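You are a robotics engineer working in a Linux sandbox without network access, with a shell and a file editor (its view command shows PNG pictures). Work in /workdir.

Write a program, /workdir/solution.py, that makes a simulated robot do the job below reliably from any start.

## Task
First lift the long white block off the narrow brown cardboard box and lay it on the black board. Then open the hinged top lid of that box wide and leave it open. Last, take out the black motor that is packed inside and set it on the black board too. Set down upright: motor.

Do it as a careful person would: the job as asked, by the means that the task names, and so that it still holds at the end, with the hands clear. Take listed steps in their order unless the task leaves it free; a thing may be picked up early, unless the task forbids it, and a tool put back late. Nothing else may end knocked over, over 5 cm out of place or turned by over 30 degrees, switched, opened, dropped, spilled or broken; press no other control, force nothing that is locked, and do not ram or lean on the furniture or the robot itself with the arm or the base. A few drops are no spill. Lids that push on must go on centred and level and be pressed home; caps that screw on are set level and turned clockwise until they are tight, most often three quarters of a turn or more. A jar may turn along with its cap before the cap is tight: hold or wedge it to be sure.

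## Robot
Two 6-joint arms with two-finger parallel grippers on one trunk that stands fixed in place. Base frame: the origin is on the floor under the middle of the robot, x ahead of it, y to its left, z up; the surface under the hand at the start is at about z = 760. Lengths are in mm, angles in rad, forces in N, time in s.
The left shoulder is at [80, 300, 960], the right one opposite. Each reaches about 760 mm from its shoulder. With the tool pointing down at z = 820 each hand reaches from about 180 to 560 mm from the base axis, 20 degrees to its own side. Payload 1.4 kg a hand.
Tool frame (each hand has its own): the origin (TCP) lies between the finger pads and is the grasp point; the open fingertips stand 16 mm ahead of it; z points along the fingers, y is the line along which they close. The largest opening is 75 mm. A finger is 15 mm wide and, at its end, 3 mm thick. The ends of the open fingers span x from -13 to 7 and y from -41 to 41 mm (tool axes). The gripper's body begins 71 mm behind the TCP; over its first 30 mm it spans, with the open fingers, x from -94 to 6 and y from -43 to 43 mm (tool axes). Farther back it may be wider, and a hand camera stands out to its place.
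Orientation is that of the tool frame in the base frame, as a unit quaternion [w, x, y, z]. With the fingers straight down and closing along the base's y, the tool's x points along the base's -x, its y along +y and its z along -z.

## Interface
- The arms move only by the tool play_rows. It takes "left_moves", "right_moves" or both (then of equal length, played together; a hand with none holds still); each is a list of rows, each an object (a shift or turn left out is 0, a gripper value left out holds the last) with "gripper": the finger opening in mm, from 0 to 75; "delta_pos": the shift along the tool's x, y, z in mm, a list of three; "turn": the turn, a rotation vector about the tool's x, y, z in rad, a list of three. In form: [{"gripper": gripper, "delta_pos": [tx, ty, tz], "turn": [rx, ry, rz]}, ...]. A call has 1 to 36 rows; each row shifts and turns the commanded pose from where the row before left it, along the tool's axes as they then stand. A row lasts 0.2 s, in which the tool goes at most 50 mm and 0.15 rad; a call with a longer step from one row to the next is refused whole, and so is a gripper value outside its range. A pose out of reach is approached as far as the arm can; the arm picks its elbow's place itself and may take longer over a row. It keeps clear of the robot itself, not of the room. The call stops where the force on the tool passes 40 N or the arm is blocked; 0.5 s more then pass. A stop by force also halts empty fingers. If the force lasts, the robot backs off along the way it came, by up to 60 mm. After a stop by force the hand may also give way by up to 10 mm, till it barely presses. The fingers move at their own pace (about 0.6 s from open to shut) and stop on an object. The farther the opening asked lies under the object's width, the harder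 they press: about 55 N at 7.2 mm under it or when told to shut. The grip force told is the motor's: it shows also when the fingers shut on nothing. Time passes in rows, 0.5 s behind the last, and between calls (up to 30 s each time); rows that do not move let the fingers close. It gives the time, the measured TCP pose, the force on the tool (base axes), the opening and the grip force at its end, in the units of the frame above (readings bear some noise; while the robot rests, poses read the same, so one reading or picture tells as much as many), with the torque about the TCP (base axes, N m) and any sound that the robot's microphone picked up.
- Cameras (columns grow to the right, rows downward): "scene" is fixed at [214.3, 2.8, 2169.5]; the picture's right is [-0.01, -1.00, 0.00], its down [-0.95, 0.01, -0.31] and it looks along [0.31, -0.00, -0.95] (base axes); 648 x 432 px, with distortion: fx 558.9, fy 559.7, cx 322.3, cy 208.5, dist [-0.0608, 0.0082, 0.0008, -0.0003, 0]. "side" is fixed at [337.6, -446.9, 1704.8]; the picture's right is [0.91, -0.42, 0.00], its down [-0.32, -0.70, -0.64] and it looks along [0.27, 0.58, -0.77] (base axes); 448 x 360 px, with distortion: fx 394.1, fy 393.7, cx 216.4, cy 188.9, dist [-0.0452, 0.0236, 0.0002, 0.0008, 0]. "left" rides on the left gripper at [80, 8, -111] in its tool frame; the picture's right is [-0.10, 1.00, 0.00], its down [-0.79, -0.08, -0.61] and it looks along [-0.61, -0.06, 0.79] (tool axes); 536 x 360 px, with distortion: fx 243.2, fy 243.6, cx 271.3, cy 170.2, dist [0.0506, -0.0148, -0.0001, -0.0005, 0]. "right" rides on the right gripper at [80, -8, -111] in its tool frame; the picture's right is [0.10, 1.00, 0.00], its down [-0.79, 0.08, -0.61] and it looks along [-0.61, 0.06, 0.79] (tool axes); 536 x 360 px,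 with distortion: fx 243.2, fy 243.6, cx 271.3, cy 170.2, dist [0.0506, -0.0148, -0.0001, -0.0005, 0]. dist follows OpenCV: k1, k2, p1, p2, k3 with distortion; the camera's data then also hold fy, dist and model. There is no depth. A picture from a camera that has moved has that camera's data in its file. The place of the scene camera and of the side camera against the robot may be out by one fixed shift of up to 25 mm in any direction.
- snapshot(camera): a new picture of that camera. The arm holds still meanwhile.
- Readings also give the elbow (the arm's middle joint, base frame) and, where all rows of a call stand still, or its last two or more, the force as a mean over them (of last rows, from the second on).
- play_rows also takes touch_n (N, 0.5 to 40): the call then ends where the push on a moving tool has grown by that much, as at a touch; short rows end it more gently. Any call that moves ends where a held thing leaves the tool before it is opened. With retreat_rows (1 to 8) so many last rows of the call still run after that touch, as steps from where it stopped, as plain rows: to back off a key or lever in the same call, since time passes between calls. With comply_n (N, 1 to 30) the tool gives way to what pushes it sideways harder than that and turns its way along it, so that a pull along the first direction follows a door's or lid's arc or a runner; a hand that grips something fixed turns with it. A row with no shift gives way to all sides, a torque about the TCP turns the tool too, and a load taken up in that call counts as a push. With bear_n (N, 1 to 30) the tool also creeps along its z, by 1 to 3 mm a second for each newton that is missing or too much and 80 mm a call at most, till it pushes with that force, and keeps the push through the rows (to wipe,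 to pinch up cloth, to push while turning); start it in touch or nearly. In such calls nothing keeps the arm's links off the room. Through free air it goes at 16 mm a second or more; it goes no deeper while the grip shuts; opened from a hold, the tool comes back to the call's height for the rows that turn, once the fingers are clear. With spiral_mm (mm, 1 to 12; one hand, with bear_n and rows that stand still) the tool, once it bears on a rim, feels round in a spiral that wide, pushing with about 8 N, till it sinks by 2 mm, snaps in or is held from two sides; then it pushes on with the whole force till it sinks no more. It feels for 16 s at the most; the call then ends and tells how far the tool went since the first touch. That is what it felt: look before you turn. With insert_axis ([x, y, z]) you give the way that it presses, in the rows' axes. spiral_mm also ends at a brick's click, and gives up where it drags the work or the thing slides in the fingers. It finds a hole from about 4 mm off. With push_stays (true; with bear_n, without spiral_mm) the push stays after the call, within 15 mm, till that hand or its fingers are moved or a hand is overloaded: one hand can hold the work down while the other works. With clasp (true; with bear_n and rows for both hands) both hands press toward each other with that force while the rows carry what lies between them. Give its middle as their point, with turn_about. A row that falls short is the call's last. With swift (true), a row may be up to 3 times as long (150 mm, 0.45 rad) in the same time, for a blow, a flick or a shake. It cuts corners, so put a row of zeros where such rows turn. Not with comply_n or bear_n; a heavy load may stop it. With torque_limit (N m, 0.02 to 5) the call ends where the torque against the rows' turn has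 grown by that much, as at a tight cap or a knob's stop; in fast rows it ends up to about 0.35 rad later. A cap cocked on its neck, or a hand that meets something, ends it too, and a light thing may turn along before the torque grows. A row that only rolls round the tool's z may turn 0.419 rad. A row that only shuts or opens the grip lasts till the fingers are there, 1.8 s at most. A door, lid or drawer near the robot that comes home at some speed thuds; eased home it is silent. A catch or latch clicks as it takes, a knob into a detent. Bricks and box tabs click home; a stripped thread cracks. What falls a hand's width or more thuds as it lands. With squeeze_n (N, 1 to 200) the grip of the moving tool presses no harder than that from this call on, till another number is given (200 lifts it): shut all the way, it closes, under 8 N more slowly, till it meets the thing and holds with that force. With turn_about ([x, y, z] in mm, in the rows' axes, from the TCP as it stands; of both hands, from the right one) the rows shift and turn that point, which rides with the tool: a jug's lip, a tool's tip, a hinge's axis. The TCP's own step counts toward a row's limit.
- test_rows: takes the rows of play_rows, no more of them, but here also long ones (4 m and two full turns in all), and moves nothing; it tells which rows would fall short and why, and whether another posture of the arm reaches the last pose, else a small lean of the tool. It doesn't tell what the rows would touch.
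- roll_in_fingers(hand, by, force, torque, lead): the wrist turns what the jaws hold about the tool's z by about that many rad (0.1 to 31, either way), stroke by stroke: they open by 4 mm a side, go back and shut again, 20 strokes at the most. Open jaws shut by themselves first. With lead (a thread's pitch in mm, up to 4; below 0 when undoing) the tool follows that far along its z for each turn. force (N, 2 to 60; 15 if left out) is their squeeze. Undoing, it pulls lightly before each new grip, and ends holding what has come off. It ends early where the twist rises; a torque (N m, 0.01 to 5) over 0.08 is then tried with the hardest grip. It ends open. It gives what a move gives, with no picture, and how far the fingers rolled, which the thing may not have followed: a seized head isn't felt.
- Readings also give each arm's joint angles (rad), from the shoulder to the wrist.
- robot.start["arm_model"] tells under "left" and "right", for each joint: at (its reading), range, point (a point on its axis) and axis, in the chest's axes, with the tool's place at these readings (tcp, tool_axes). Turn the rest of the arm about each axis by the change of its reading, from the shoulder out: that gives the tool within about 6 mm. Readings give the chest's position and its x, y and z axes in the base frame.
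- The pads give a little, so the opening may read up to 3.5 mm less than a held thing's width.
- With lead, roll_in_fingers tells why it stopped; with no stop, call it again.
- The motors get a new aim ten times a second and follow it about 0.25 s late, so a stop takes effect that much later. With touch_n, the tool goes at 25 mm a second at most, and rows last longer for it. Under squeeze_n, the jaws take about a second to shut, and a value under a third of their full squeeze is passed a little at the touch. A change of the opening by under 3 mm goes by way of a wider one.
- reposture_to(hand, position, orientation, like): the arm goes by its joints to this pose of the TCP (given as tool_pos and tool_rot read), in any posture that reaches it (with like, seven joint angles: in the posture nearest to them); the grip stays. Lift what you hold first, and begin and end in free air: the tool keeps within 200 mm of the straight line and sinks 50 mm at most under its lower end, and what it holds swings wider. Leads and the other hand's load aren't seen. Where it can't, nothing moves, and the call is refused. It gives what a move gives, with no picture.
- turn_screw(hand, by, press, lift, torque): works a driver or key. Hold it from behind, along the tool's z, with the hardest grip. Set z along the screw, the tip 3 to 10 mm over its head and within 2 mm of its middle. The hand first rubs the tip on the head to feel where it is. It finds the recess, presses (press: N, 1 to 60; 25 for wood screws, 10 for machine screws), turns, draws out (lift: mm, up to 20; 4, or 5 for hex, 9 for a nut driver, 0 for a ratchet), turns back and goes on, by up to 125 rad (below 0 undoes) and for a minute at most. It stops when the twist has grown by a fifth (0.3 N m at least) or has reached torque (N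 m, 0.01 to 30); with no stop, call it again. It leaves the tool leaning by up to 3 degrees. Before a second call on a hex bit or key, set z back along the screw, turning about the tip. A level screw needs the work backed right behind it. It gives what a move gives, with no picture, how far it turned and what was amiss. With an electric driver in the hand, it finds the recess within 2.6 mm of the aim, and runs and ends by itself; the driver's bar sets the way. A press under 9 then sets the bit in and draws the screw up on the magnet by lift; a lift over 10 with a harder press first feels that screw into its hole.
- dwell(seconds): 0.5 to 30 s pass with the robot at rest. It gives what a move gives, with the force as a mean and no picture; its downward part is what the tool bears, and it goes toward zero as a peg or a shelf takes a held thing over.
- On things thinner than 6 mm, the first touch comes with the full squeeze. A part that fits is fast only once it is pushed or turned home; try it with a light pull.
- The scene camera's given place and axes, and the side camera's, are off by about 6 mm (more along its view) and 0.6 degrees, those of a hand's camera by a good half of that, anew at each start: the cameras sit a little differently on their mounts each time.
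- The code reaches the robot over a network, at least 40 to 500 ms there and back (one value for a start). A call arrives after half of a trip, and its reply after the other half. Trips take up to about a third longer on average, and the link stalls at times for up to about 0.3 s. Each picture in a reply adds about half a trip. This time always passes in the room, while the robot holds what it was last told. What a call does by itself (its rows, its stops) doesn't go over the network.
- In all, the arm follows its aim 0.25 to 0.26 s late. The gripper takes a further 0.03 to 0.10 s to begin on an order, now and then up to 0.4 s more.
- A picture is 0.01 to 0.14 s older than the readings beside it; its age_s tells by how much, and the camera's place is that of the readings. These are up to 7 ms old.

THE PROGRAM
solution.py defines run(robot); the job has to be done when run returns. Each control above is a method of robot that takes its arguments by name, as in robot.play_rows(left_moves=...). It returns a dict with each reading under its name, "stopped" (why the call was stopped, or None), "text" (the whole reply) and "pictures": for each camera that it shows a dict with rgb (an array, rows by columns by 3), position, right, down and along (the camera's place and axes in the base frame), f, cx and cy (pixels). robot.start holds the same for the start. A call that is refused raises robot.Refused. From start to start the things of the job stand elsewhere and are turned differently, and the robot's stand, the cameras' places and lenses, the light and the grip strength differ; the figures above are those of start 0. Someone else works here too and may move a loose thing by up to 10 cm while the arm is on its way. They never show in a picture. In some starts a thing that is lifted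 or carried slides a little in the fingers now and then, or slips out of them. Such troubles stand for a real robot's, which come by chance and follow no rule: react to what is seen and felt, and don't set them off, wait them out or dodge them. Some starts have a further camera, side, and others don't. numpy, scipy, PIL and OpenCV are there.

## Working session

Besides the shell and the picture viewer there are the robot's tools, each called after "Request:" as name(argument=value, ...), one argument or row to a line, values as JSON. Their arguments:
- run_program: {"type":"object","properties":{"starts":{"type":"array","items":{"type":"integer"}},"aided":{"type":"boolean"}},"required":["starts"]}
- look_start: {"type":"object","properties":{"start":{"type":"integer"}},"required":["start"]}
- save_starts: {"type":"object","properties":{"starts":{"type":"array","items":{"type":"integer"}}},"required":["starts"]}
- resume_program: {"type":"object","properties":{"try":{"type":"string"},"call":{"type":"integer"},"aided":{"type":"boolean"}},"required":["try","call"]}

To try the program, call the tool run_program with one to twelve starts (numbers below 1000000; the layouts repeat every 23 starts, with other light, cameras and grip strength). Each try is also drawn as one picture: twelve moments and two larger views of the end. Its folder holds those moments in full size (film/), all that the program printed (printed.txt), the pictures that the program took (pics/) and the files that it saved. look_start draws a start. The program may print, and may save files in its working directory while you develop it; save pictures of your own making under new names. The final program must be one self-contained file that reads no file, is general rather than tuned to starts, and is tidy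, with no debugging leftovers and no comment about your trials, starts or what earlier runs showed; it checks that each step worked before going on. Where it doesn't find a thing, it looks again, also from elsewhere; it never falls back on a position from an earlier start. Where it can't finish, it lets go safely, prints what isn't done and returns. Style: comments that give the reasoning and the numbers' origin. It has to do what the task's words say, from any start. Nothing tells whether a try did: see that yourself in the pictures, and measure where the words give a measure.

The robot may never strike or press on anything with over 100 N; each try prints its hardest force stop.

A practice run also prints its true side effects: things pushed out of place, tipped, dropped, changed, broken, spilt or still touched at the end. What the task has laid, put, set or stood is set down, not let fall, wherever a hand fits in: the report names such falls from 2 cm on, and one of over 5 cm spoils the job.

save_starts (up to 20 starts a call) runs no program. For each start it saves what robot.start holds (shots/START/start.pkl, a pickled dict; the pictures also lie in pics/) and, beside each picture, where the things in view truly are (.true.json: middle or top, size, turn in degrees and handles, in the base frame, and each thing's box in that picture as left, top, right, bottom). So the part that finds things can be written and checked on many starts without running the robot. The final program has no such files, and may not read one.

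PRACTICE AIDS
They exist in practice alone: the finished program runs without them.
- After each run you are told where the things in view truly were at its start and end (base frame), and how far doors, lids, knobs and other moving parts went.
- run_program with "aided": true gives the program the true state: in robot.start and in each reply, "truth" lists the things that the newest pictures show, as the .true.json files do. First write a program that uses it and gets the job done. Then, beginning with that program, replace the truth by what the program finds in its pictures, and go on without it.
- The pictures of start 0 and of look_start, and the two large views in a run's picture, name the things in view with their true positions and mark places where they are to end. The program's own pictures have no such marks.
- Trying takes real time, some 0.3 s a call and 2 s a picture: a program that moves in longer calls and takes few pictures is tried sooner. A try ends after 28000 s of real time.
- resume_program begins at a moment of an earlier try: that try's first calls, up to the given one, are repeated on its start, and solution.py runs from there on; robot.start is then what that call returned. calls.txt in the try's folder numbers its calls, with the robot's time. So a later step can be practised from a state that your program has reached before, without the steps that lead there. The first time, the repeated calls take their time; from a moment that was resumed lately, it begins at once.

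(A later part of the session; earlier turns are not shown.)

```bash
cd /workdir; ls; cat mk.sh; cat kin.py vis.py
```

```text
calib2.py
calib_fingers.py
cam.py
devbase.py
devvis.py
e1.py
e2.py
e3.py
e4.py
e5.py
e6.py
e7.py
e8.py
e9.py
kin.py
mk.sh
mont.py
pics
runs
shots
solution.py
start0
t1.py
t2.py
tool_list.py
v
vis.py
#!/bin/bash
cat kin.py vis.py devbase.py devvis.py "$@" > solution.py
import numpy as np
from scipy.spatial.transform import Rotation as Rot
from scipy.optimize import least_squares
def qmat(q): return Rot.from_quat([q[1],q[2],q[3],q[0]]).as_matrix()
def orient(yaw,tilt,roll=0.):
    "fingers down, then leaned forward by tilt, about vertical by yaw, rolled about tool z (deg)"
    D=np.diag([-1.,1,-1])
    return Rot.from_euler('z',yaw,degrees=True).as_matrix()@Rot.from_euler('y',-tilt,degrees=True).as_matrix()@D@Rot.from_euler('z',roll,degrees=True).as_matrix()
class Model:
    def __init__(s,start,hand):
        m=start['arm_model'][hand]
        s.at=np.array(m['at']);s.rng=np.array(m['range']);s.pt=np.array(m['point']);s.ax=np.array(m['axis'])
        s.tcp=np.array(m['tcp']);s.R=np.array(m['tool_axes']).T
        s.c=np.array(start['chest position']);s.free=[0,1,3,4,5,6]
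    def fk(s,q):
        R=np.eye(3);t=np.zeros(3)
        for i in s.free:
            Ri=Rot.from_rotvec(s.ax[i]/np.linalg.norm(s.ax[i])*(q[i]-s.at[i])).as_matrix()
            t=t+R@(s.pt[i]-Ri@s.pt[i]);R=R@Ri
        return s.c+R@s.tcp+t,R@s.R
    def ik(s,p,R,q0=None):
        q=(s.at if q0 is None else np.array(q0)).copy()
        def f(x):
            q[s.free]=x;a,B=s.fk(q)
            return np.r_[a-p,300*Rot.from_matrix(B@R.T).as_rotvec()]
        r=least_squares(f,np.clip(q[s.free],s.rng[s.free,0]+1e-3,s.rng[s.free,1]-1e-3),bounds=(s.rng[s.free,0],s.rng[s.free,1]))
        q[s.free]=r.x
        return q,np.linalg.norm(r.fun)
import cv2
import numpy as np
from scipy.ndimage import map_coordinates
from scipy.optimize import least_squares
from scipy.spatial.transform import Rotation as Rot

def rotvec(v): return Rot.from_rotvec(v).as_matrix()
def rot_z(a):
    c,s=np.cos(a),np.sin(a);return np.array([[c,-s,0],[s,c,0],[0,0,1.]])
def qmat(q): return Rot.from_quat([q[1],q[2],q[3],q[0]]).as_matrix()

class Lens:
    def __init__(s,pic):
        s.f=np.array([pic['f'],pic.get('fy',pic['f'])]);s.c=np.array([pic['cx'],pic['cy']])
        s.dist=np.array(pic.get('dist',np.zeros(5)),float);s.rgb=pic['rgb'].astype(np.float32)
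    def pixel(s,X):
        z=np.maximum(X[...,2],1.)
        x,y=np.clip(X[...,0]/z,-1.6,1.6),np.clip(X[...,1]/z,-1.6,1.6)
        k1,k2,p1,p2,k3=s.dist;r=np.minimum(x*x+y*y,2.5);g=1+r*(k1+r*(k2+r*k3))
        return np.stack([x*g+2*p1*x*y+p2*(r+2*x*x),y*g+p1*(r+2*y*y)+2*p2*x*y],-1)*s.f+s.c
    def ray(s,uv):
        K=np.array([[s.f[0],0,s.c[0]],[0,s.f[1],s.c[1]],[0,0,1]])
        n=cv2.undistortPoints(np.asarray(uv,float).reshape(-1,1,2),K,s.dist).reshape(-1,2)
        return np.c_[n,np.ones(len(n))]
    def inside(s,uv,m=3):
        h,w=s.rgb.shape[:2];return (uv[...,0]>m)&(uv[...,0]<w-1-m)&(uv[...,1]>m)&(uv[...,1]<h-1-m)
def sample(img,uv,order=1): return map_coordinates(img,[uv[...,1],uv[...,0]],order=order,mode='nearest')

MARKS=np.array([[6.5,1.5,16],[6.5,-1.5,16],[5,23.3,-67.2],[6.4,-24.5,-59.2]])
C0=np.array([80,8,-111.]);_al=np.array([-.609,-.06,.791]);_al/=np.linalg.norm(_al);_ri=np.array([-.098,.995,0]);_ri-=_al*(_al@_ri);_ri/=np.linalg.norm(_ri);R0=np.array([_ri,np.cross(_al,_ri),_al]).T
def calibrate(pic,opening):
    L=Lens(pic);V=MARKS+np.outer([1,-1,1,-1],[0,opening/2,0]);u=L.pixel((V-C0)@R0)
    K=4;g=cv2.GaussianBlur(L.rgb.mean(2),(0,0),.6);m=[]
    for q,d in zip(u,([0,-1],[0,-1],[1,-.1],[-1,-.1])):
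        r=22 if d[0]==0 else 45
        x0,y0=np.int32(q)-r;w=cv2.resize(g[y0:y0+2*r,x0:x0+2*r],None,fx=K,fy=K,interpolation=cv2.INTER_CUBIC)
        lo,hi=np.percentile(w,2),np.percentile(w,50 if d[0]==0 else 70)
        n,lab,st,_=cv2.connectedComponentsWithStats(np.uint8(w<(lo+hi)/2))
        ys,xs=np.nonzero(lab==1+st[1:,4].argmax());P=(np.c_[xs,ys]+.5)/K-.5+[x0,y0];s=P@d
        m.append(P[s>s.max()-.6].mean(0))
    def res(x): return np.r_[(L.pixel((V-C0-x[:3])@(rotvec(x[3:])@R0))-m).ravel(),.5*x/[6,6,6,.006,.006,.006]]
    r=least_squares(res,np.zeros(6),loss='soft_l1',f_scale=.5,x_scale=[1,1,1,.002,.002,.002])
    return C0+r.x[:3],rotvec(r.x[3:])@R0,np.abs(r.fun[:8]).max()

def gripper_mask(L,mount,opening,grow=4):
    c,R=mount;o=opening/2;m=np.zeros(L.rgb.shape[:2],np.uint8)
    parts=[[(7,s*o,16),(7,s*(o+3),16),(0,s*o,16),(-13,s*o,-2),(-62,s*o,-62),(7,s*(o+7),-18),(7,s*(o+25),-56),(7,s*(o+25),-68),(7,s*o,-68),(-40,s*(o+25),-68)] for s in (1,-1)]
    parts.append([(x,y,z) for x in (7,-60) for y in (-46,46) for z in (-62,-110)])
    for P in parts:
        cv2.fillConvexPoly(m,cv2.convexHull(np.int32(L.pixel((np.array(P,float)-c)@R))),1)
    return cv2.dilate(m,np.ones((2*grow+1,)*2,np.uint8))

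def edge_samples(edges):
    """edges: (a, b, outward, count, kind)"""
    P,T,O,K=[],[],[],[]
    for i,(a,b,out,n,kind) in enumerate(edges):
        a,b=np.array(a,float),np.array(b,float)
        P.append(a+np.outer((np.arange(n)+.5)/n*.92+.04,b-a));T+=[(b-a)/np.linalg.norm(b-a)]*n;O+=[out]*n;K+=[(i,kind)]*n
    K=np.array(K);return np.vstack(P),np.array(T),np.array(O,float),K[:,0],K[:,1]
def normals(pix,P,T,O):
    u=pix(P);t=pix(P+T)-u;t/=np.linalg.norm(t,axis=-1,keepdims=True)+1e-9
    n=np.stack([-t[...,1],t[...,0]],-1)
    return u,t,n*np.sign(((pix(P+O)-u)*n).sum(-1,keepdims=True))
STEP,LINE=0,1
def find_edges(img,u,t,n,kind,reach):
    s=np.arange(-reach-3,reach+3.01,.25)
    q=u[:,None]+n[:,None]*s[:,None]
    prof=sum(sample(img,q+k*t[:,None]) for k in (-1.5,0,1.5))/3
    step=prof[:,8:-16]-prof[:,16:-8]
    line=np.minimum(prof[:,:-24],prof[:,24:])-prof[:,12:-12]
    G=np.where((kind==LINE)[:,None],line,step);s=s[12:-12]
    j=(G*(1-.4*(s/reach)**2)).argmax(1)
    top=G[np.arange(len(j)),j]
    near=(np.abs(s-s[j][:,None])<=1.5)*np.maximum(G-.6*top[:,None],0)
    return (near*s).sum(1)/(near.sum(1)+1e-9),top
def refine(L,img,hidden,place,model,x,x0,sigma,reaches,least=12):
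    P,T,O,E,K=model
    for reach in reaches:
        u,t,n=normals(lambda Q:L.pixel(place(x,Q)),P,T,O)
        d,g=find_edges(img,u,t,n,K,reach)
        seen=L.inside(u)&(sample(hidden,u,0)==0);tgt=u+n*d[:,None]
        ok=seen&(g>least)&(sample(hidden,tgt,0)==0)
        def res(z):
            y=z*sigma;e=((L.pixel(place(y,P[ok]))-tgt[ok])*n[ok]).sum(1)
            c=max(.6,reach/4)
            return np.r_[np.sign(e)*c*np.sqrt(np.log1p((e/c)**2)),(y-x0)/sigma*c*1.5]
        x=least_squares(res,x/sigma,method='lm').x*sigma
    e=((L.pixel(place(x,P))-tgt)*n).sum(1)
    return x,seen,ok&(np.abs(e)<1.2),e,tgt
def search(L,img,hidden,place,model,x0,sigma,spans=(10,8,6,5,4,3),count=2500,seed=0):
    P,T,O,E,K=(a[model[4]==STEP][::2] for a in model)
    rng=np.random.default_rng(seed);X=x0+rng.normal(size=(count,len(x0)))*sigma
    for i,span in enumerate(spans):
        soft=cv2.GaussianBlur(img,(0,0),span/2.5)
        u,t,n=normals(lambda Q:L.pixel(place(X,Q)),P,T,O)
        w=L.inside(u)&(sample(hidden,u,0)==0)
        v=np.where(w,sample(soft,u-span*n,0)-sample(soft,u+span*n,0),.25)
        score=v.mean(1)-.004*(((X-x0)/sigma)**2).sum(1)
        best=X[np.argsort(-score)[:40]]
        X=np.vstack([best,best[rng.integers(0,40,count//3)]+rng.normal(size=(count//3,len(x0)))*best.std(0)*.5])
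    return best[0],score.max()
def ramp(v,a,b): return np.clip((v-a)/(b-a),0,1).astype(np.float32)
def cardboard(rgb):
    R,G,B=rgb[...,0],rgb[...,1],rgb[...,2]
    return ramp(G,70,110)*(.6+.4*ramp(R-B,15,40))
def box_model(F=-98,W=35.5,top=875,gap=(-95.5,873.5),far=98,low=760):
    e=[((F+5,s*W,top),(far,s*W,top),(0,s,0),24,STEP) for s in (1,-1)]
    e+=[((F,s*W,low),(F,s*W,top-3),(0,s,0),14,STEP) for s in (1,-1)]
    e+=[((F,-W,low),(F,W,low),(0,0,-1),12,STEP),((far,-W,top),(far,W,top),(1,0,0),10,STEP),((gap[0],-W+3,gap[1]),(gap[0],W-3,gap[1]),(-1,0,0),14,LINE)]
    return edge_samples(e)
def hand_place(p,R,mount,box):
    """x: shift of the TCP and turn of the tool (base axes) against the reading"""
    c,M=mount;B=rot_z(box[2]);o=np.array([box[0],box[1],0])
    def place(x,Q):
        W=Q@B.T+o-p-x[...,None,:3]
        return ((W@rotvec(x[...,3:]))@R-c)@M
    return place
```

```bash
cd /workdir; cat devbase.py devvis.py; for f in e9.py e8.py; do echo "#### $f"; cat $f; done; cat t2.py; cat mont.py
```

```text
import pickle
np.set_printoptions(precision=2,suppress=True,linewidth=200)
class Dev:
    def __init__(s,robot,hand='left'):
        s.r=robot;s.h=hand;s.last=robot.start;s.n=0;s.log=[];s.quiet=False
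    def pose(s): return np.array(s.last[s.h+'_tool_pos']),qmat(s.last[s.h+'_tool_rot'])
    def rows(s,p,R,step=30,turn=.12,grip=None,p0=None,R0=None):
        if p0 is None: p0,R0=s.pose()
        p=np.array(p,float)
        rv=Rot.from_matrix(R0.T@R).as_rotvec()
        n=max(1,int(np.ceil(max(np.linalg.norm(p-p0)/step,np.linalg.norm(rv)/turn))))
        out=[]
        for i in range(n):
            Ri=R0@Rot.from_rotvec(rv*i/n).as_matrix()
            row={'delta_pos':list(map(float,Ri.T@(p-p0)/n)),'turn':list(map(float,rv/n))}
            if grip is not None: row['gripper']=grip
            out.append(row)
        return out
    def play(s,rows,**k):
        s.last=s.r.play_rows(**{s.h+'_moves':rows},**k);s.log.append((rows,k,{a:b for a,b in s.last.items() if a!='pictures'}));return s.last
    def show(s,tag='',p1=None,R1=None):
        if s.quiet: return
        p,R=s.pose();h=s.h
        e='' if p1 is None else f'err {p-p1} {np.degrees(Rot.from_matrix(R@R1.T).as_rotvec())}'
        print(tag,'t',s.last['time'],'pos',p,e,'F',s.last[h+'_ft_force'],'op',s.last[h+'_opening'],s.last[h+'_grasp_force'],s.last['stopped'] or '')
    def go(s,p,R,step=30,turn=.12,grip=None,tag='',**k):
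        rows=s.rows(p,R,step,turn,grip)
        while rows:
            s.play(rows[:36],**k);rows=rows[36:]
        s.show(tag,np.array(p,float),R)
    def by(s,d,**k):
        p,R=s.pose();s.go(p+d,R,**k)
    def snap(s,cam=None,tag=''):
        r=s.r.snapshot(camera=cam or s.h)
        pickle.dump((r,s.last),open(f'snap{s.n:02d}{tag}.pkl','wb'));s.n+=1
        return r
    def servo(s,p,R,n=2,tag='',tol=1.2,**k):
        p=np.array(p,float)
        for i in range(n+1):
            s.go(p,R,tag=tag,**k)
            if np.linalg.norm(p-s.pose()[0])<tol: break
    def grip(s,g,**k):
        s.play([{'gripper':g}],**k);s.show('grip')
    def truth(s,*names):
        r=s.r.snapshot(camera='scene')
        for t in r.get('truth',[]):
            if any(n in t['name'] for n in names): print('   ',t)
    def save(s): pickle.dump(s.log,open('log.pkl','wb'))
class VDev(Dev):
    def __init__(s,robot,box=(591,160,0)):
        super().__init__(robot);s.box=np.array(box,float);s.d=np.zeros(3);s.E=np.eye(3);s.first=True
    def calib(s):
        s.go([450,280,1020],orient(0,30),grip=75);s.go([480,300,1080],orient(0,90))
        r=s.snap();*s.mount,e=calibrate(r['pictures']['left'],s.last['left_opening']);print('mount',s.mount[0],e)
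    def true(s):
        p,R=s.pose();return p+s.d,R@s.E
    def look(s,M=None,tag=''):
        r=s.snap();L=Lens(r['pictures']['left']);p,R=s.true();op=s.last['left_opening']
        hid=gripper_mask(L,s.mount,op);place=hand_place(p,R,s.mount,s.box);M=M or box_model()
        x=x0=np.zeros(6)
        if s.first:
            sig=np.array([30,30,6,.06,.06,.06]);x,sc=search(L,cardboard(L.rgb),hid,place,M,x0,sig);s.first=False;re=(8,5,3,2,2)
        else: sig=np.array([5,5,4,.02,.02,.02]);re=(14,8,5,3,2,2)
        x,seen,good,e,tgt=refine(L,L.rgb[...,:2].mean(2),hid,place,M,x,x0,sig,re)
        s.d=s.d+x[:3];s.E=s.pose()[1].T@rotvec(x[3:])@R
        p,R=s.true();tips=np.array([p+R@[6.5,k*op/2,16] for k in (1,-1)])
        print('  look',tag,s.d,np.degrees(Rot.from_matrix(s.E).as_rotvec()),good.sum(),seen.sum(),'tips',tips[0],tips[1])
        im=L.rgb[:,:,::-1].astype(np.uint8).copy()
        for q,a,g in zip(L.pixel(place(x,M[0])),seen,good):
            if a: cv2.circle(im,tuple(np.int32(q*16)),14,(0,200,0) if g else (0,0,255),-1,cv2.LINE_AA,4)
        cv2.imwrite(f'ov{s.n-1:02d}_left.png',im)
    def tip(s,q,R,n=0,**k):
        "mid-point of the fingertips to q"
        s.servo(np.array(q,float)-R@[6.5,0,16]-s.d,R@s.E.T,n=n,**k)
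    def state(s,cam='scene'):
        r=s.r.snapshot(camera=cam)
        for t in r.get('truth',[]):
            if t['name']=='cardboard box lid': print('    lid',t['now'],t['pivot'],end='')
            if t['name']=='cardboard box': print('    box',t['centre'],t['yaw'],t['tilt'],t['foot_top_z'],end='')
            if 'motor' in t['name']: print('    motor',t['centre'],t['yaw'],t['tilt'],t['foot_top_z'],end='')
        print()
#### e9.py
def run(robot):
    d=VDev(robot);d.mount=(np.array([84.3,8.7,-115.5]),rotvec(np.radians([.04,-.47,-.07]))@R0)
    d.d=np.array([-2.6,.8,-1.8]);d.E=rotvec(np.radians([-3.,1.7,5.3]));d.first=False
    d.box=np.array([586,160,0.])
    F=-98;W=35.5;top=873;far=98;low=760
    e=[((F,s*W,top),(far,s*W,top),(0,s,0),24,STEP) for s in (1,-1)]
    a=np.radians(150);tip=np.array([far-180*np.cos(a),0,874+180*np.sin(a)])
    e+=[((far,s*W,874),tip+[0,s*W,0],(0,s,0),14,STEP) for s in (1,-1)]
    M=edge_samples(e)
    d.grip(15,squeeze_n=200)
    R=orient(0,24)
    d.tip([588,160,880],R,n=1);d.look(M)
    d.tip([588,160,845],R,n=1);d.look(M)
    d.tip([588,160,825],R,step=5);d.look(M)
    d.tip([588,160,814],R,step=4);d.look(M);d.state('left')
    d.grip(0);d.snap();d.state('left')
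    d.by([-3,0,25],step=6);d.snap();d.state('left')
    d.tip([560,160,950],R,step=10);d.snap();d.state()
    R2=orient(-35,24)
    d.tip([470,60,950],R2,step=15);d.state()
    d.tip([440,40,850],R2,step=15);d.snap();d.state()
    for i in range(12):
        d.by([0,0,-3]);d.state('left')
    d.snap()
    d.grip(30);d.state('left')
    d.by([0,0,60]);d.snap();d.state()
#### e8.py
def run(robot):
    d=VDev(robot);d.mount=(np.array([84.3,8.7,-115.5]),rotvec(np.radians([.04,-.47,-.07]))@R0)
    d.d=np.array([-3.06,3.2,-1.3]);d.E=rotvec(np.radians([-3.4,1.3,5.2]));d.first=False
    H=np.array([686,161,874.])
    arc=lambda a,r:H+[-r*np.cos(np.radians(a)),0,r*np.sin(np.radians(a))]
    for a in (14,28):
        d.tip(arc(a,177),orient(0,22),step=8)
    d.grip(75);d.state()
    d.by([-45,0,25]);d.snap();d.state()
    d.tip([470,161,935],orient(0,85),grip=0);d.snap()
    d.tip(arc(20,165),orient(0,85));d.snap();d.state()
    for a in (30,45,60,75,90,105):
        d.tip(arc(a,165-(a-30)*.3),orient(0,85),step=15);d.state()
    d.snap()
    for a,r,t in ((120,130,82),(132,118,78),(144,108,74)):
        d.tip(arc(a,r),orient(0,t),step=15);d.state()
    d.snap()
    d.tip([620,161,1000],orient(0,60),grip=75);d.snap();d.state()
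    d.tip([520,161,970],orient(0,20));d.snap();d.state()
    d.tip([560,161,920],orient(0,20));d.snap()
    d.tip([590,161,900],orient(0,25),grip=20);d.snap();d.state()
from t1 import *
import glob
from cam import boxedges
mount=(np.array([84.3,8.7,-115.5]),rotvec(np.radians([.04,-.47,-.07]))@R0)
def open_model(F=-98,W=35.5,top=873,far=98,low=760):
    e=[((F,s*W,top),(far,s*W,top),(0,s,0),24,STEP) for s in (1,-1)]
    e+=[((F,s*W,low),(F,s*W,top-3),(0,s,0),14,STEP) for s in (1,-1)]
    e+=[((F,-W,low),(F,W,low),(0,0,-1),12,STEP),((F+2.5,-W+3,top),(F+2.5,W-3,top),(1,0,0),14,STEP)]
    a=np.radians(150);tip=np.array([far-180*np.cos(a),0,874+180*np.sin(a)])
    e+=[((far,s*W,874),tip+[0,s*W,0],(0,s,0),14,STEP) for s in (1,-1)]
    return edge_samples(e)
ims=[]
for f in sorted(glob.glob('runs/010_start0/snap*.pkl'))[-3:]:
    r,l=pickle.load(open(f,'rb'));L=Lens(r['pictures']['left']);p=np.array(l['left_tool_pos'])+[-3,3,-1];R=qmat(l['left_tool_rot'])@rotvec(np.radians([-3.,1,5.4]))
    hid=gripper_mask(L,mount,l['left_opening']);place=hand_place(p,R,mount,(586,160,0));M=open_model()
    sig=np.array([3,3,2,.02,.02,.02]);x0=np.zeros(6)
    x,seen,good,e,tgt=refine(L,L.rgb[...,:2].mean(2),hid,place,M,x0,x0,sig,(8,5,3,2,2));print(x[:3],np.degrees(x[3:]),good.sum(),seen.sum())
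    k=4;c=L.pixel(place(x,np.array([[1.,0,805]])))[0];x0_,y0_=int(c[0])-50,max(0,int(c[1])-50)
    raw=cv2.resize(L.rgb[y0_:y0_+100,x0_:x0_+100,::-1].astype(np.uint8),None,fx=k,fy=k,interpolation=cv2.INTER_CUBIC);im=raw.copy()
    for a,b in boxedges(np.array([1,0,787.]),np.array([42,42,48]))+[(np.array([1,0,811.]),np.array([1,0,830.]))]:
        u=(L.pixel(place(x,np.array([a,b])))-[x0_,y0_]+.5)*k-.5;cv2.line(im,tuple(np.int32(u[0])),tuple(np.int32(u[1])),(0,255,0),1)
    ims.append(np.vstack([raw[::-1,::-1],im[::-1,::-1]]))
cv2.imwrite('v/a.png',np.hstack(ims))
import sys,cv2,numpy as np,glob
# usage: mont.py out cols scale files...
out,cols,sc=sys.argv[1],int(sys.argv[2]),float(sys.argv[3]);fs=sys.argv[4:]
ims=[]
for f in fs:
    i=cv2.imread(f)
    if 'left' in f or 'right' in f: i=np.ascontiguousarray(i[::-1,::-1])
    i=cv2.resize(i,(int(536*sc),int(360*sc)),interpolation=cv2.INTER_CUBIC if sc>=1 else cv2.INTER_AREA)
    cv2.putText(i,f.split('/')[-1][:-4],(4,14),0,.5,(0,255,255),1);ims.append(i)
while len(ims)%cols: ims.append(ims[0]*0)
cv2.imwrite(out,np.vstack([np.hstack(ims[i:i+cols]) for i in range(0,len(ims),cols)]))
```

```bash
cd /workdir; ls runs; ls runs/011_start0 runs/011_start0/pics; cat runs/011_start0/printed.txt | cut -c1-220; cat shots/0/pics/*scene*.true.json 2>/dev/null | head -c 3000; ls shots/0 shots/0/pics
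```

```text
003_start0
004_start0
005_start0
006_start0
006_start3
006_start5
006_start8
007_start0
008_start0
009_start0
010_start0
011_start0
runs/011_start0:
calls.txt
film
film.png
ov00_left.png
ov01_left.png
ov02_left.png
ov03_left.png
pics
printed.txt
snap00.pkl
snap01.pkl
snap02.pkl
snap03.pkl
snap04.pkl
snap05.pkl
snap06.pkl
snap07.pkl
snap08.pkl
snap09.pkl
solution.py

runs/011_start0/pics:
131_scene.json
131_scene.png
135_left.json
135_left.png
139_left.json
139_left.png
141_left.json
141_left.png
143_left.json
143_left.png
144_left.json
144_left.png
147_left.json
147_left.png
148_left.json
148_left.png
150_left.json
150_left.png
151_left.json
151_left.png
154_left.json
154_left.png
155_scene.json
155_scene.png
157_scene.json
157_scene.png
159_left.json
159_left.png
160_scene.json
160_scene.png
162_left.json
162_left.png
164_left.json
164_left.png
166_left.json
166_left.png
168_left.json
168_left.png
170_left.json
170_left.png
173_left.json
173_left.png
175_left.json
175_left.png
177_left.json
177_left.png
179_left.json
179_left.png
181_left.json
181_left.png
183_left.json
183_left.png
186_left.json
186_left.png
187_left.json
187_left.png
189_left.json
189_left.png
191_left.json
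191_left.png
192_scene.json
192_scene.png
grip t 87.5 pos [591.6 155.2 918.9]  F [-7.7, 0.6, -1.3] op 14.9 0.0 
 t 88.4 pos [588.3 159.6 882.6] err [ -1.73   0.4  -16.46] [ 0.22  1.55 -0.1 ] F [9.5, -3.7, 1.2] op 14.9 0.1 
 t 89.2 pos [591.1 159.3 903.9] err [1.07 0.1  4.84] [-0.03 -0.46 -0.2 ] F [7.2, -2.2, 1.0] op 14.9 0.1 
  look  [-2.6   0.25 -2.66] [-3.02  1.98  5.24] 31 34 tips [589.14 166.98 883.98] [589.1  152.08 883.99]
 t 90.6 pos [590.2 159.8 868. ] err [0.17 0.05 3.08] [-0.18 -0.32 -0.06] F [4.3, -1.5, 1.4] op 14.9 0.0 
 t 91.4 pos [590.6 160.6 866.2] err [0.57 0.85 1.28] [ 0.25 -0.41  0.16] F [7.5, -1.9, 1.4] op 14.9 0.1 
  look  [-2.6   0.25 -2.22] [-2.99  1.82  5.28] 23 27 tips [588.72 168.38 846.75] [588.75 153.48 846.69]
 t 93.5 pos [591.7 160.1 852.8] err [1.67 0.35 8.32] [-0.08 -0.94  0.06] F [-8.3, 2.0, 0.5] op 14.9 0.1 
  look  [-2.61  0.19 -1.34] [-3.05  1.64  5.12] 22 25 tips [589.97 167.72 834.2 ] [590.03 152.82 834.22]
 t 95.6 pos [590.6 160.5 833.2] err [0.56 0.69 0.6 ] [ 0.1  -0.02  0.24] F [6.2, -2.8, 1.6] op 14.9 0.1 
  look  [-2.61  0.01 -1.81] [-3.03  1.67  5.18] 13 18 tips [588.54 167.99 814.14] [588.58 153.09 814.11]
    lid 150.0 [684.0, 160.0, 874.0]    motor [587.0, 160.0, 796.0] 90.0 0 [763.0, 830.0]    box [586.0, 160.0, 816.0] 90.0 0 [760.0, 873.0]
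grip t 97.2 pos [590.2 160.3 832.7]  F [-5.4, 1.7, 0.2] op 4.2 55.0 
    lid 150.0 [684.0, 160.0, 874.0]    motor [587.0, 160.0, 796.0] 90.0 0 [763.0, 830.0]    box [586.0, 160.0, 816.0] 90.0 0 [760.0, 873.0]
 t 99.3 pos [577.3 162.9 835. ] err [ -9.9   2.6 -22.7] [0.66 3.2  0.16] F [4.6, -1.0, -3.5] op 4.2 54.7 
    lid 150.0 [684.0, 160.0, 874.0]    motor [572.0, 163.0, 798.0] 89.0 3 [763.0, 832.0]    box [586.0, 160.0, 816.0] 90.0 0 [760.0, 873.0]
 t 103.1 pos [558.7 163.8 957.6] err [ -3.34   3.81 -11.47] [ 0.22  1.74 -0.1 ] F [-3.4, 1.7, -7.0] op 4.2 55.1 
    lid 150.0 [684.0, 160.0, 874.0]    motor [554.0, 166.0, 919.0] 86.0 1 [885.0, 953.0]    box [586.0, 160.0, 816.0] 90.0 0 [760.0, 873.0]
 t 106.2 pos [474.9  59.5 969.8] err [ 2.76 -0.82  0.73] [ 1.08 -1.11  0.56] F [-0.7, 0.0, -3.3] op 4.2 54.7 
    lid 150.0 [684.0, 160.0, 874.0]    motor [475.0, 64.0, 931.0] 52.0 1 [897.0, 965.0]    box [586.0, 160.0, 816.0] 90.0 0 [760.0, 873.0]
 t 108.7 pos [444.4  39.5 878.8] err [ 2.26 -0.82  9.73] [-0.44 -0.92 -0.62] F [3.0, -1.2, -1.8] op 4.2 55.0 
    lid 150.0 [684.0, 160.0, 874.0]    motor [447.0, 45.0, 840.0] 51.0 1 [806.0, 874.0]    box [586.0, 160.0, 816.0] 90.0 0 [760.0, 873.0]
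 t 110.0 pos [443.1  40.1 875.5] err [-1.3  0.6 -0.3] [ 0.03  0.11 -0.01] F [1.4, -0.7, -1.8] op 4.2 55.2 
    lid 150.0 [684.0, 160.0, 874.0]    motor [445.0, 46.0, 837.0] 51.0 1 [803.0, 870.0]    box [586.0, 160.0, 816.0] 90.0 0 [760.0, 873.0]
 t 111.0 pos [443.7  39.4 874.6] err [ 0.6 -0.7  2.1] [-0.18 -0.21 -0.03] F [2.4, 0.4, -1.7] op 4.2 54.8 
    lid 150.0 [684.0, 160.0, 874.0]    motor [446.0, 45.0, 836.0] 51.0 1 [802.0, 870.0]    box [586.0, 160.0, 816.0] 90.0 0 [760.0, 873.0]
 t 112.0 pos [443.1  39.7 872.2] err [-0.6  0.3  0.6] [ 0.02 -0.01 -0.11] F [-2.5, 2.3, -1.5] op 4.2 54.5 
    lid 150.0 [684.0, 160.0, 874.0]    motor [446.0, 45.0, 834.0] 51.0 1 [800.0, 867.0]    box [586.0, 160.0, 816.0] 90.0 0 [760.0, 873.0]
 t 113.0 pos [444.3  38.6 871.6] err [ 1.2 -1.1  2.4] [-0.14 -0.42  0.15] F [0.2, 0.5, -0.9] op 4.2 54.6 
    lid 150.0 [684.0, 160.0, 874.0]    motor [447.0, 44.0, 833.0] 51.0 1 [799.0, 867.0]    box [586.0, 160.0, 816.0] 90.0 0 [760.0, 873.0]
 t 114.1 pos [444.1  39.1 868.4] err [-0.2  0.5 -0.2] [ 0.03  0.11 -0.01] F [0.9, -0.1, -2.0] op 4.2 55.6 
    lid 150.0 [684.0, 160.0, 874.0]    motor [447.0, 44.0, 829.0] 51.0 1 [795.0, 863.0]    box [586.0, 160.0, 816.0] 90.0 0 [760.0, 873.0]
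 t 115.2 pos [443.8  39.3 864.2] err [-0.3  0.2 -1.2] [0. 0. 0.] F [0.0, 0.7, -0.9] op 4.2 54.9 
    lid 150.0 [684.0, 160.0, 874.0]    motor [447.0, 45.0, 826.0] 51.0 1 [792.0, 860.0]    box [586.0, 160.0, 816.0] 90.0 0 [760.0, 873.0]
 t 116.2 pos [443.7  39.5 861.2] err [-0.1  0.2  0. ] [ 0.03  0.11 -0.01] F [1.7, 0.0, -2.1] op 4.2 55.5 
    lid 150.0 [684.0, 160.0, 874.0]    motor [446.0, 45.0, 822.0] 51.0 1 [788.0, 856.0]    box [586.0, 160.0, 816.0] 90.0 0 [760.0, 873.0]
 t 117.2 pos [444.4  39.2 858.5] err [ 0.7 -0.3  0.3] [-0.03 -0.11  0.01] F [0.2, 0.5, 0.1] op 4.2 54.8 
    lid 150.0 [684.0, 160.0, 874.0]    motor [447.0, 44.0, 820.0] 51.0 1 [786.0, 854.0]    box [586.0, 160.0, 816.0] 90.0 0 [760.0, 873.0]
 t 118.2 pos [444.8  38.8 855.5] err [ 0.4 -0.4  0. ] [-0.08  0.14 -0.04] F [2.6, -0.4, -0.7] op 4.2 55.3 
    lid 150.0 [684.0, 160.0, 874.0]    motor [448.0, 44.0, 817.0] 51.0 1 [783.0, 851.0]    box [586.0, 160.0, 816.0] 90.0 0 [760.0, 873.0]
 t 119.3 pos [443.8  39.7 851.6] err [-1.   0.9 -0.9] [ 0.11 -0.03  0.02] F [1.0, 0.3, -1.9] op 4.3 55.1 
    lid 150.0 [684.0, 160.0, 874.0]    motor [446.0, 45.0, 813.0] 50.0 1 [779.0, 847.0]    box [586.0, 160.0, 816.0] 90.0 0 [760.0, 873.0]
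 t 120.3 pos [444.6  39.  849.5] err [ 0.8 -0.7  0.9] [-0.03 -0.11  0.01] F [-0.5, 0.8, -0.5] op 4.3 54.9 
    lid 150.0 [684.0, 160.0, 874.0]    motor [447.0, 44.0, 811.0] 50.0 1 [777.0, 845.0]    box [586.0, 160.0, 816.0] 90.0 0 [760.0, 873.0]
 t 121.3 pos [444.9  38.6 849.3] err [ 0.3 -0.4  2.8] [-0.15 -0.1  -0.04] F [2.5, -1.3, 0.6] op 4.4 55.2 
    lid 150.0 [684.0, 160.0, 874.0]    motor [448.0, 44.0, 811.0] 50.0 1 [777.0, 845.0]    box [586.0, 160.0, 816.0] 90.0 0 [760.0, 873.0]
grip t 122.8 pos [449.7  35.5 851.4]  F [3.4, -0.5, -0.5] op 30.3 0.1 
    lid 150.0 [684.0, 160.0, 874.0]    motor [448.0, 44.0, 810.0] 50.0 0 [777.0, 844.0]    box [586.0, 160.0, 816.0] 90.0 0 [760.0, 873.0]
 t 124.0 pos [449.5  35.4 904.1] err [-0.2 -0.1 -7.3] [ 0.03  0.11 -0.01] F [-0.3, 0.7, -3.0] op 30.3 0.1 
    lid 150.0 [684.0, 160.0, 874.0]    motor [448.0, 44.0, 810.0] 50.0 0 [777.0, 844.0]    box [586.0, 160.0, 816.0] 90.0 0 [760.0, 873.0]
{"time_s": 0.0, "things": [{"name": "white block", "centre": [592.0, 156.0, 883.0], "corners": [[650.0, 143.0, 883.0], [544.0, 191.0, 883.0], [534.0, 169.0, 883.0], [640.0, 121.0, 883.0]], "top_z": 891.0, "box": [238, 207, 269, 255]}, {"name": "black board", "centre": [515.0, -78.0, 768.0], "size": [378.0, 312.0, 17.0], "yaw": -170.0, "tilt": 0, "foot_top_z": [760.0, 777.0], "box": [277, 193, 426, 358]}, {"name": "cardboard box lid", "centre": [588.0, 160.0, 874.0], "handles": [[498.0, 160.0, 874.0]], "moves": "turns", "axis": [0.0, 1.0, 0.0], "pivot": [689.0, 160.0, 874.0], "now": -0.0, "shut_open": [0.0, 150.0], "box": [236, 194, 269, 272]}, {"name": "yellow sticky flag", "centre": [524.0, -318.0, 760.0], "size": [59.0, 21.0, 0.0], "yaw": 138.0, "tilt": 0, "foot_top_z": [760.0, 760.0]}, {"name": "flat usb plug", "centre": [466.0, 456.0, 764.0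], "size": [16.0, 37.0, 9.0], "yaw": -5.0, "tilt": 0, "foot_top_z": [760.0, 769.0], "box": [132, 288, 145, 296]}, {"name": "small screwdriver", "centre": [563.0, -394.0, 767.0], "size": [14.0, 112.0, 14.0], "yaw": -53.0, "tilt": 4, "foot_top_z": [758.0, 775.0]}, {"name": "usb lead", "centre": [616.0, 304.0, 764.0], "corners": [[853.0, 287.0, 766.0], [464.0, 436.0, 764.0], [471.0, 321.0, 762.0], [853.0, 287.0, 766.0]], "top_z": 771.0, "box": [203, 153, 221, 268]}, {"name": "cardboard box", "centre": [591.0, 160.0, 816.0], "size": [71.0, 196.0, 113.0], "yaw": 90.0, "tilt": 0, "foot_top_z": [760.0, 873.0], "box": [236, 197, 272, 282]}, {"name": "data plug", "centre": [562.0, 456.0, 764.0], "size": [16.0, 37.0, 9.0], "yaw": 30.0, "tilt": 0, "foot_top_z": [760.0, 769.0], "box": [137, 249, 154, 260]}, {"name": "eraser", "centre": [450.0, -520.0, 766.0], "size": [62.0, 22.0, 12.0], "yaw": -110.0, "tilt": 0, "foot_top_z": [760.0, 772.0], "box": [509, 289, 536, 305]}, {"name": "sticky note pad", "centre": [610.0, -439.0, 769.0], "size": [76.0, 76.0, 7.0], "yaw": -70.0, "tilt": 6, "foot_top_z": [760.0, 778.0], "box": [467, 219, 504, 254]}, {"name": "yellow sticky flag", "centre": [513.0, -42.0, 779.0], "size": [63.0, 20.0, 4.0], "yaw": 101.0, "tilt": 0, "foot_top_z": [776.0, 782.0], "box": [323, 266, 349, 278]}, {"name": "yellow pencil", "centre": [664.0, -426.0, 764.0], "size": [8.0, 167.0, 7.0], "yaw": -92.0, "tilt": 0, "foot_top_z": [760.0, 767.0], "box": [476, 190, 480, 224]}, {"name": "yellow sticky flag", "centre": [518.0, 24.0, 777.0], "size": [56.0, 21.0, 0.0], "yaw": 8.0, "tilt": 0, "foot_top_z": [777.0, 777.0], "box": [304, 260, 315, 282]}, {"name": "data lead", "centre": [717.0, 243.0, 766.0], "corners": [[827.0, 38.0, 784.0], [572.0, 438.0, 764.0], [572.0, 438.0, 764.0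], [827.0, 38.0, 784.0]], "top_z": 784.0, "box": [153, 157, 288, 251]}, {"name": "jog button", "centre": [630.0, 570.0, 803.0], "handles": [[630.0, 570.0, 806.0]], "moves": "slides", "axis": [0.0, 0.0, -1.0], "now": -0.0, "shut_open": [0.0, 3.0], "box": [93, 221, 103, 230]}]}shots/0:
pics
start.pkl

shots/0/pics:
000_left.json
000_left.png
000_left.true.json
000_right.json
000_right.png
000_right.true.json
000_scene.json
000_scene.png
000_scene.true.json
000_side.json
000_side.png
000_side.true.json
```

```bash
cd /workdir; python3 mont.py v/a.png 4 0.8 $(for i in 0 1 2 3 4 5 6 7 8 9 10 11; do ls shots/$i/pics/*scene.png; done); nproc; python3 -c "import scipy,cv2,numpy;print(scipy.__version__,cv2.__version__,numpy.__version__)"
```

```text
2
1.16.1 4.12.0 2.3.5
```

View /workdir/v/a.png

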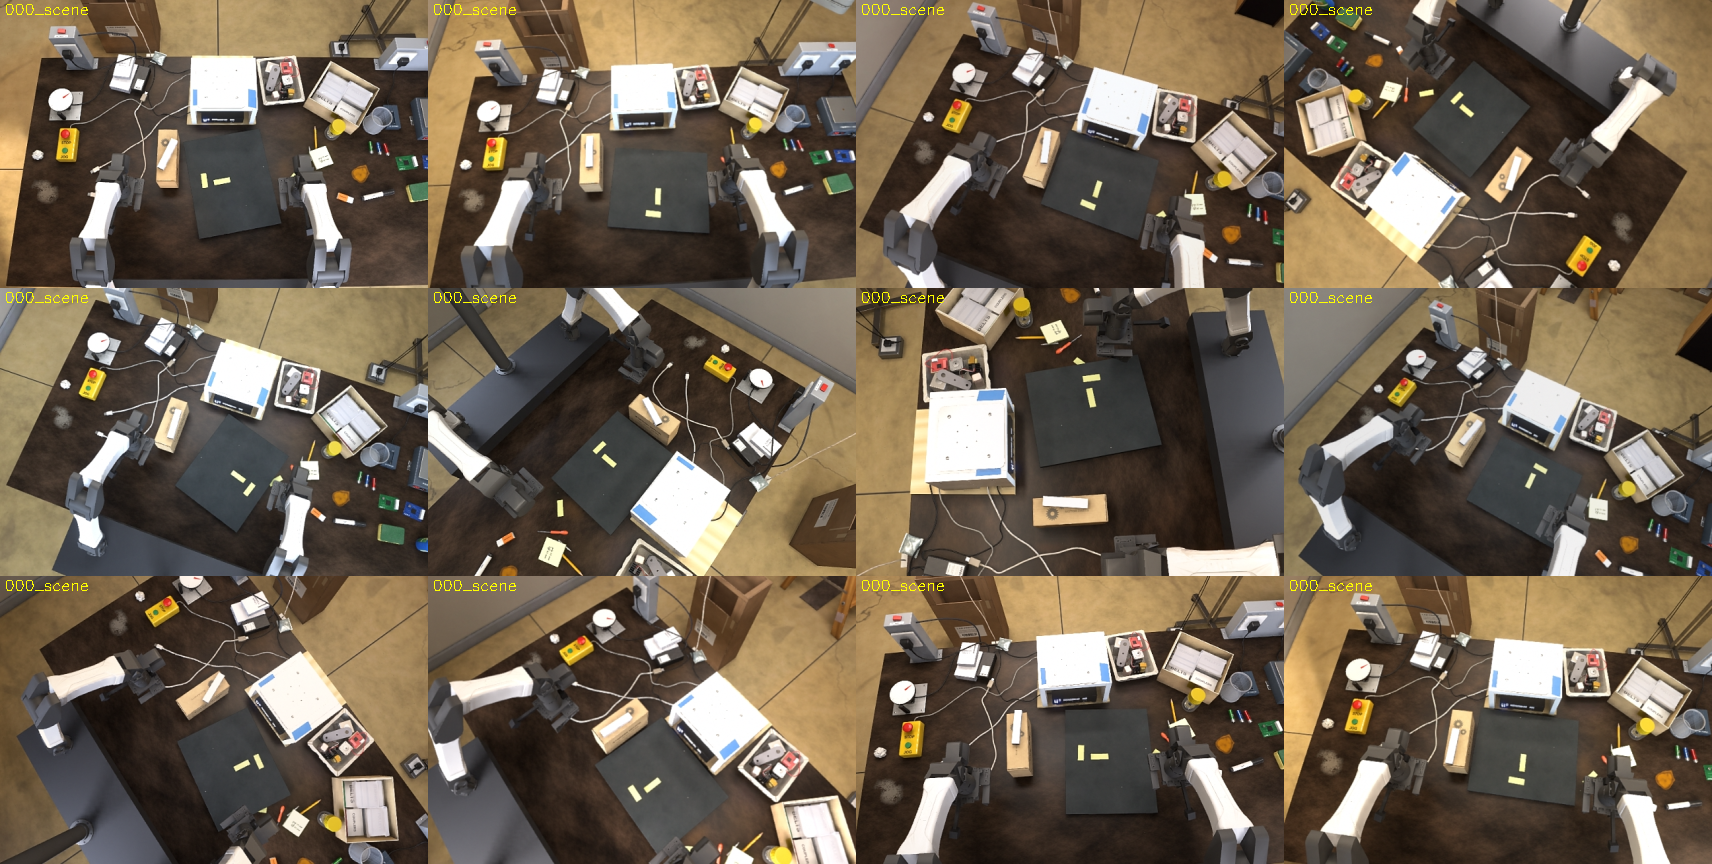

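```bash
cd /workdir; cd runs/011_start0/pics; python3 ../../../mont.py ../../../v/b.png 3 1 135_left.png 141_left.png 143_left.png 147_left.png 150_left.png 154_left.png 159_left.png 187_left.png 191_left.png
```

```text
(no output)
```

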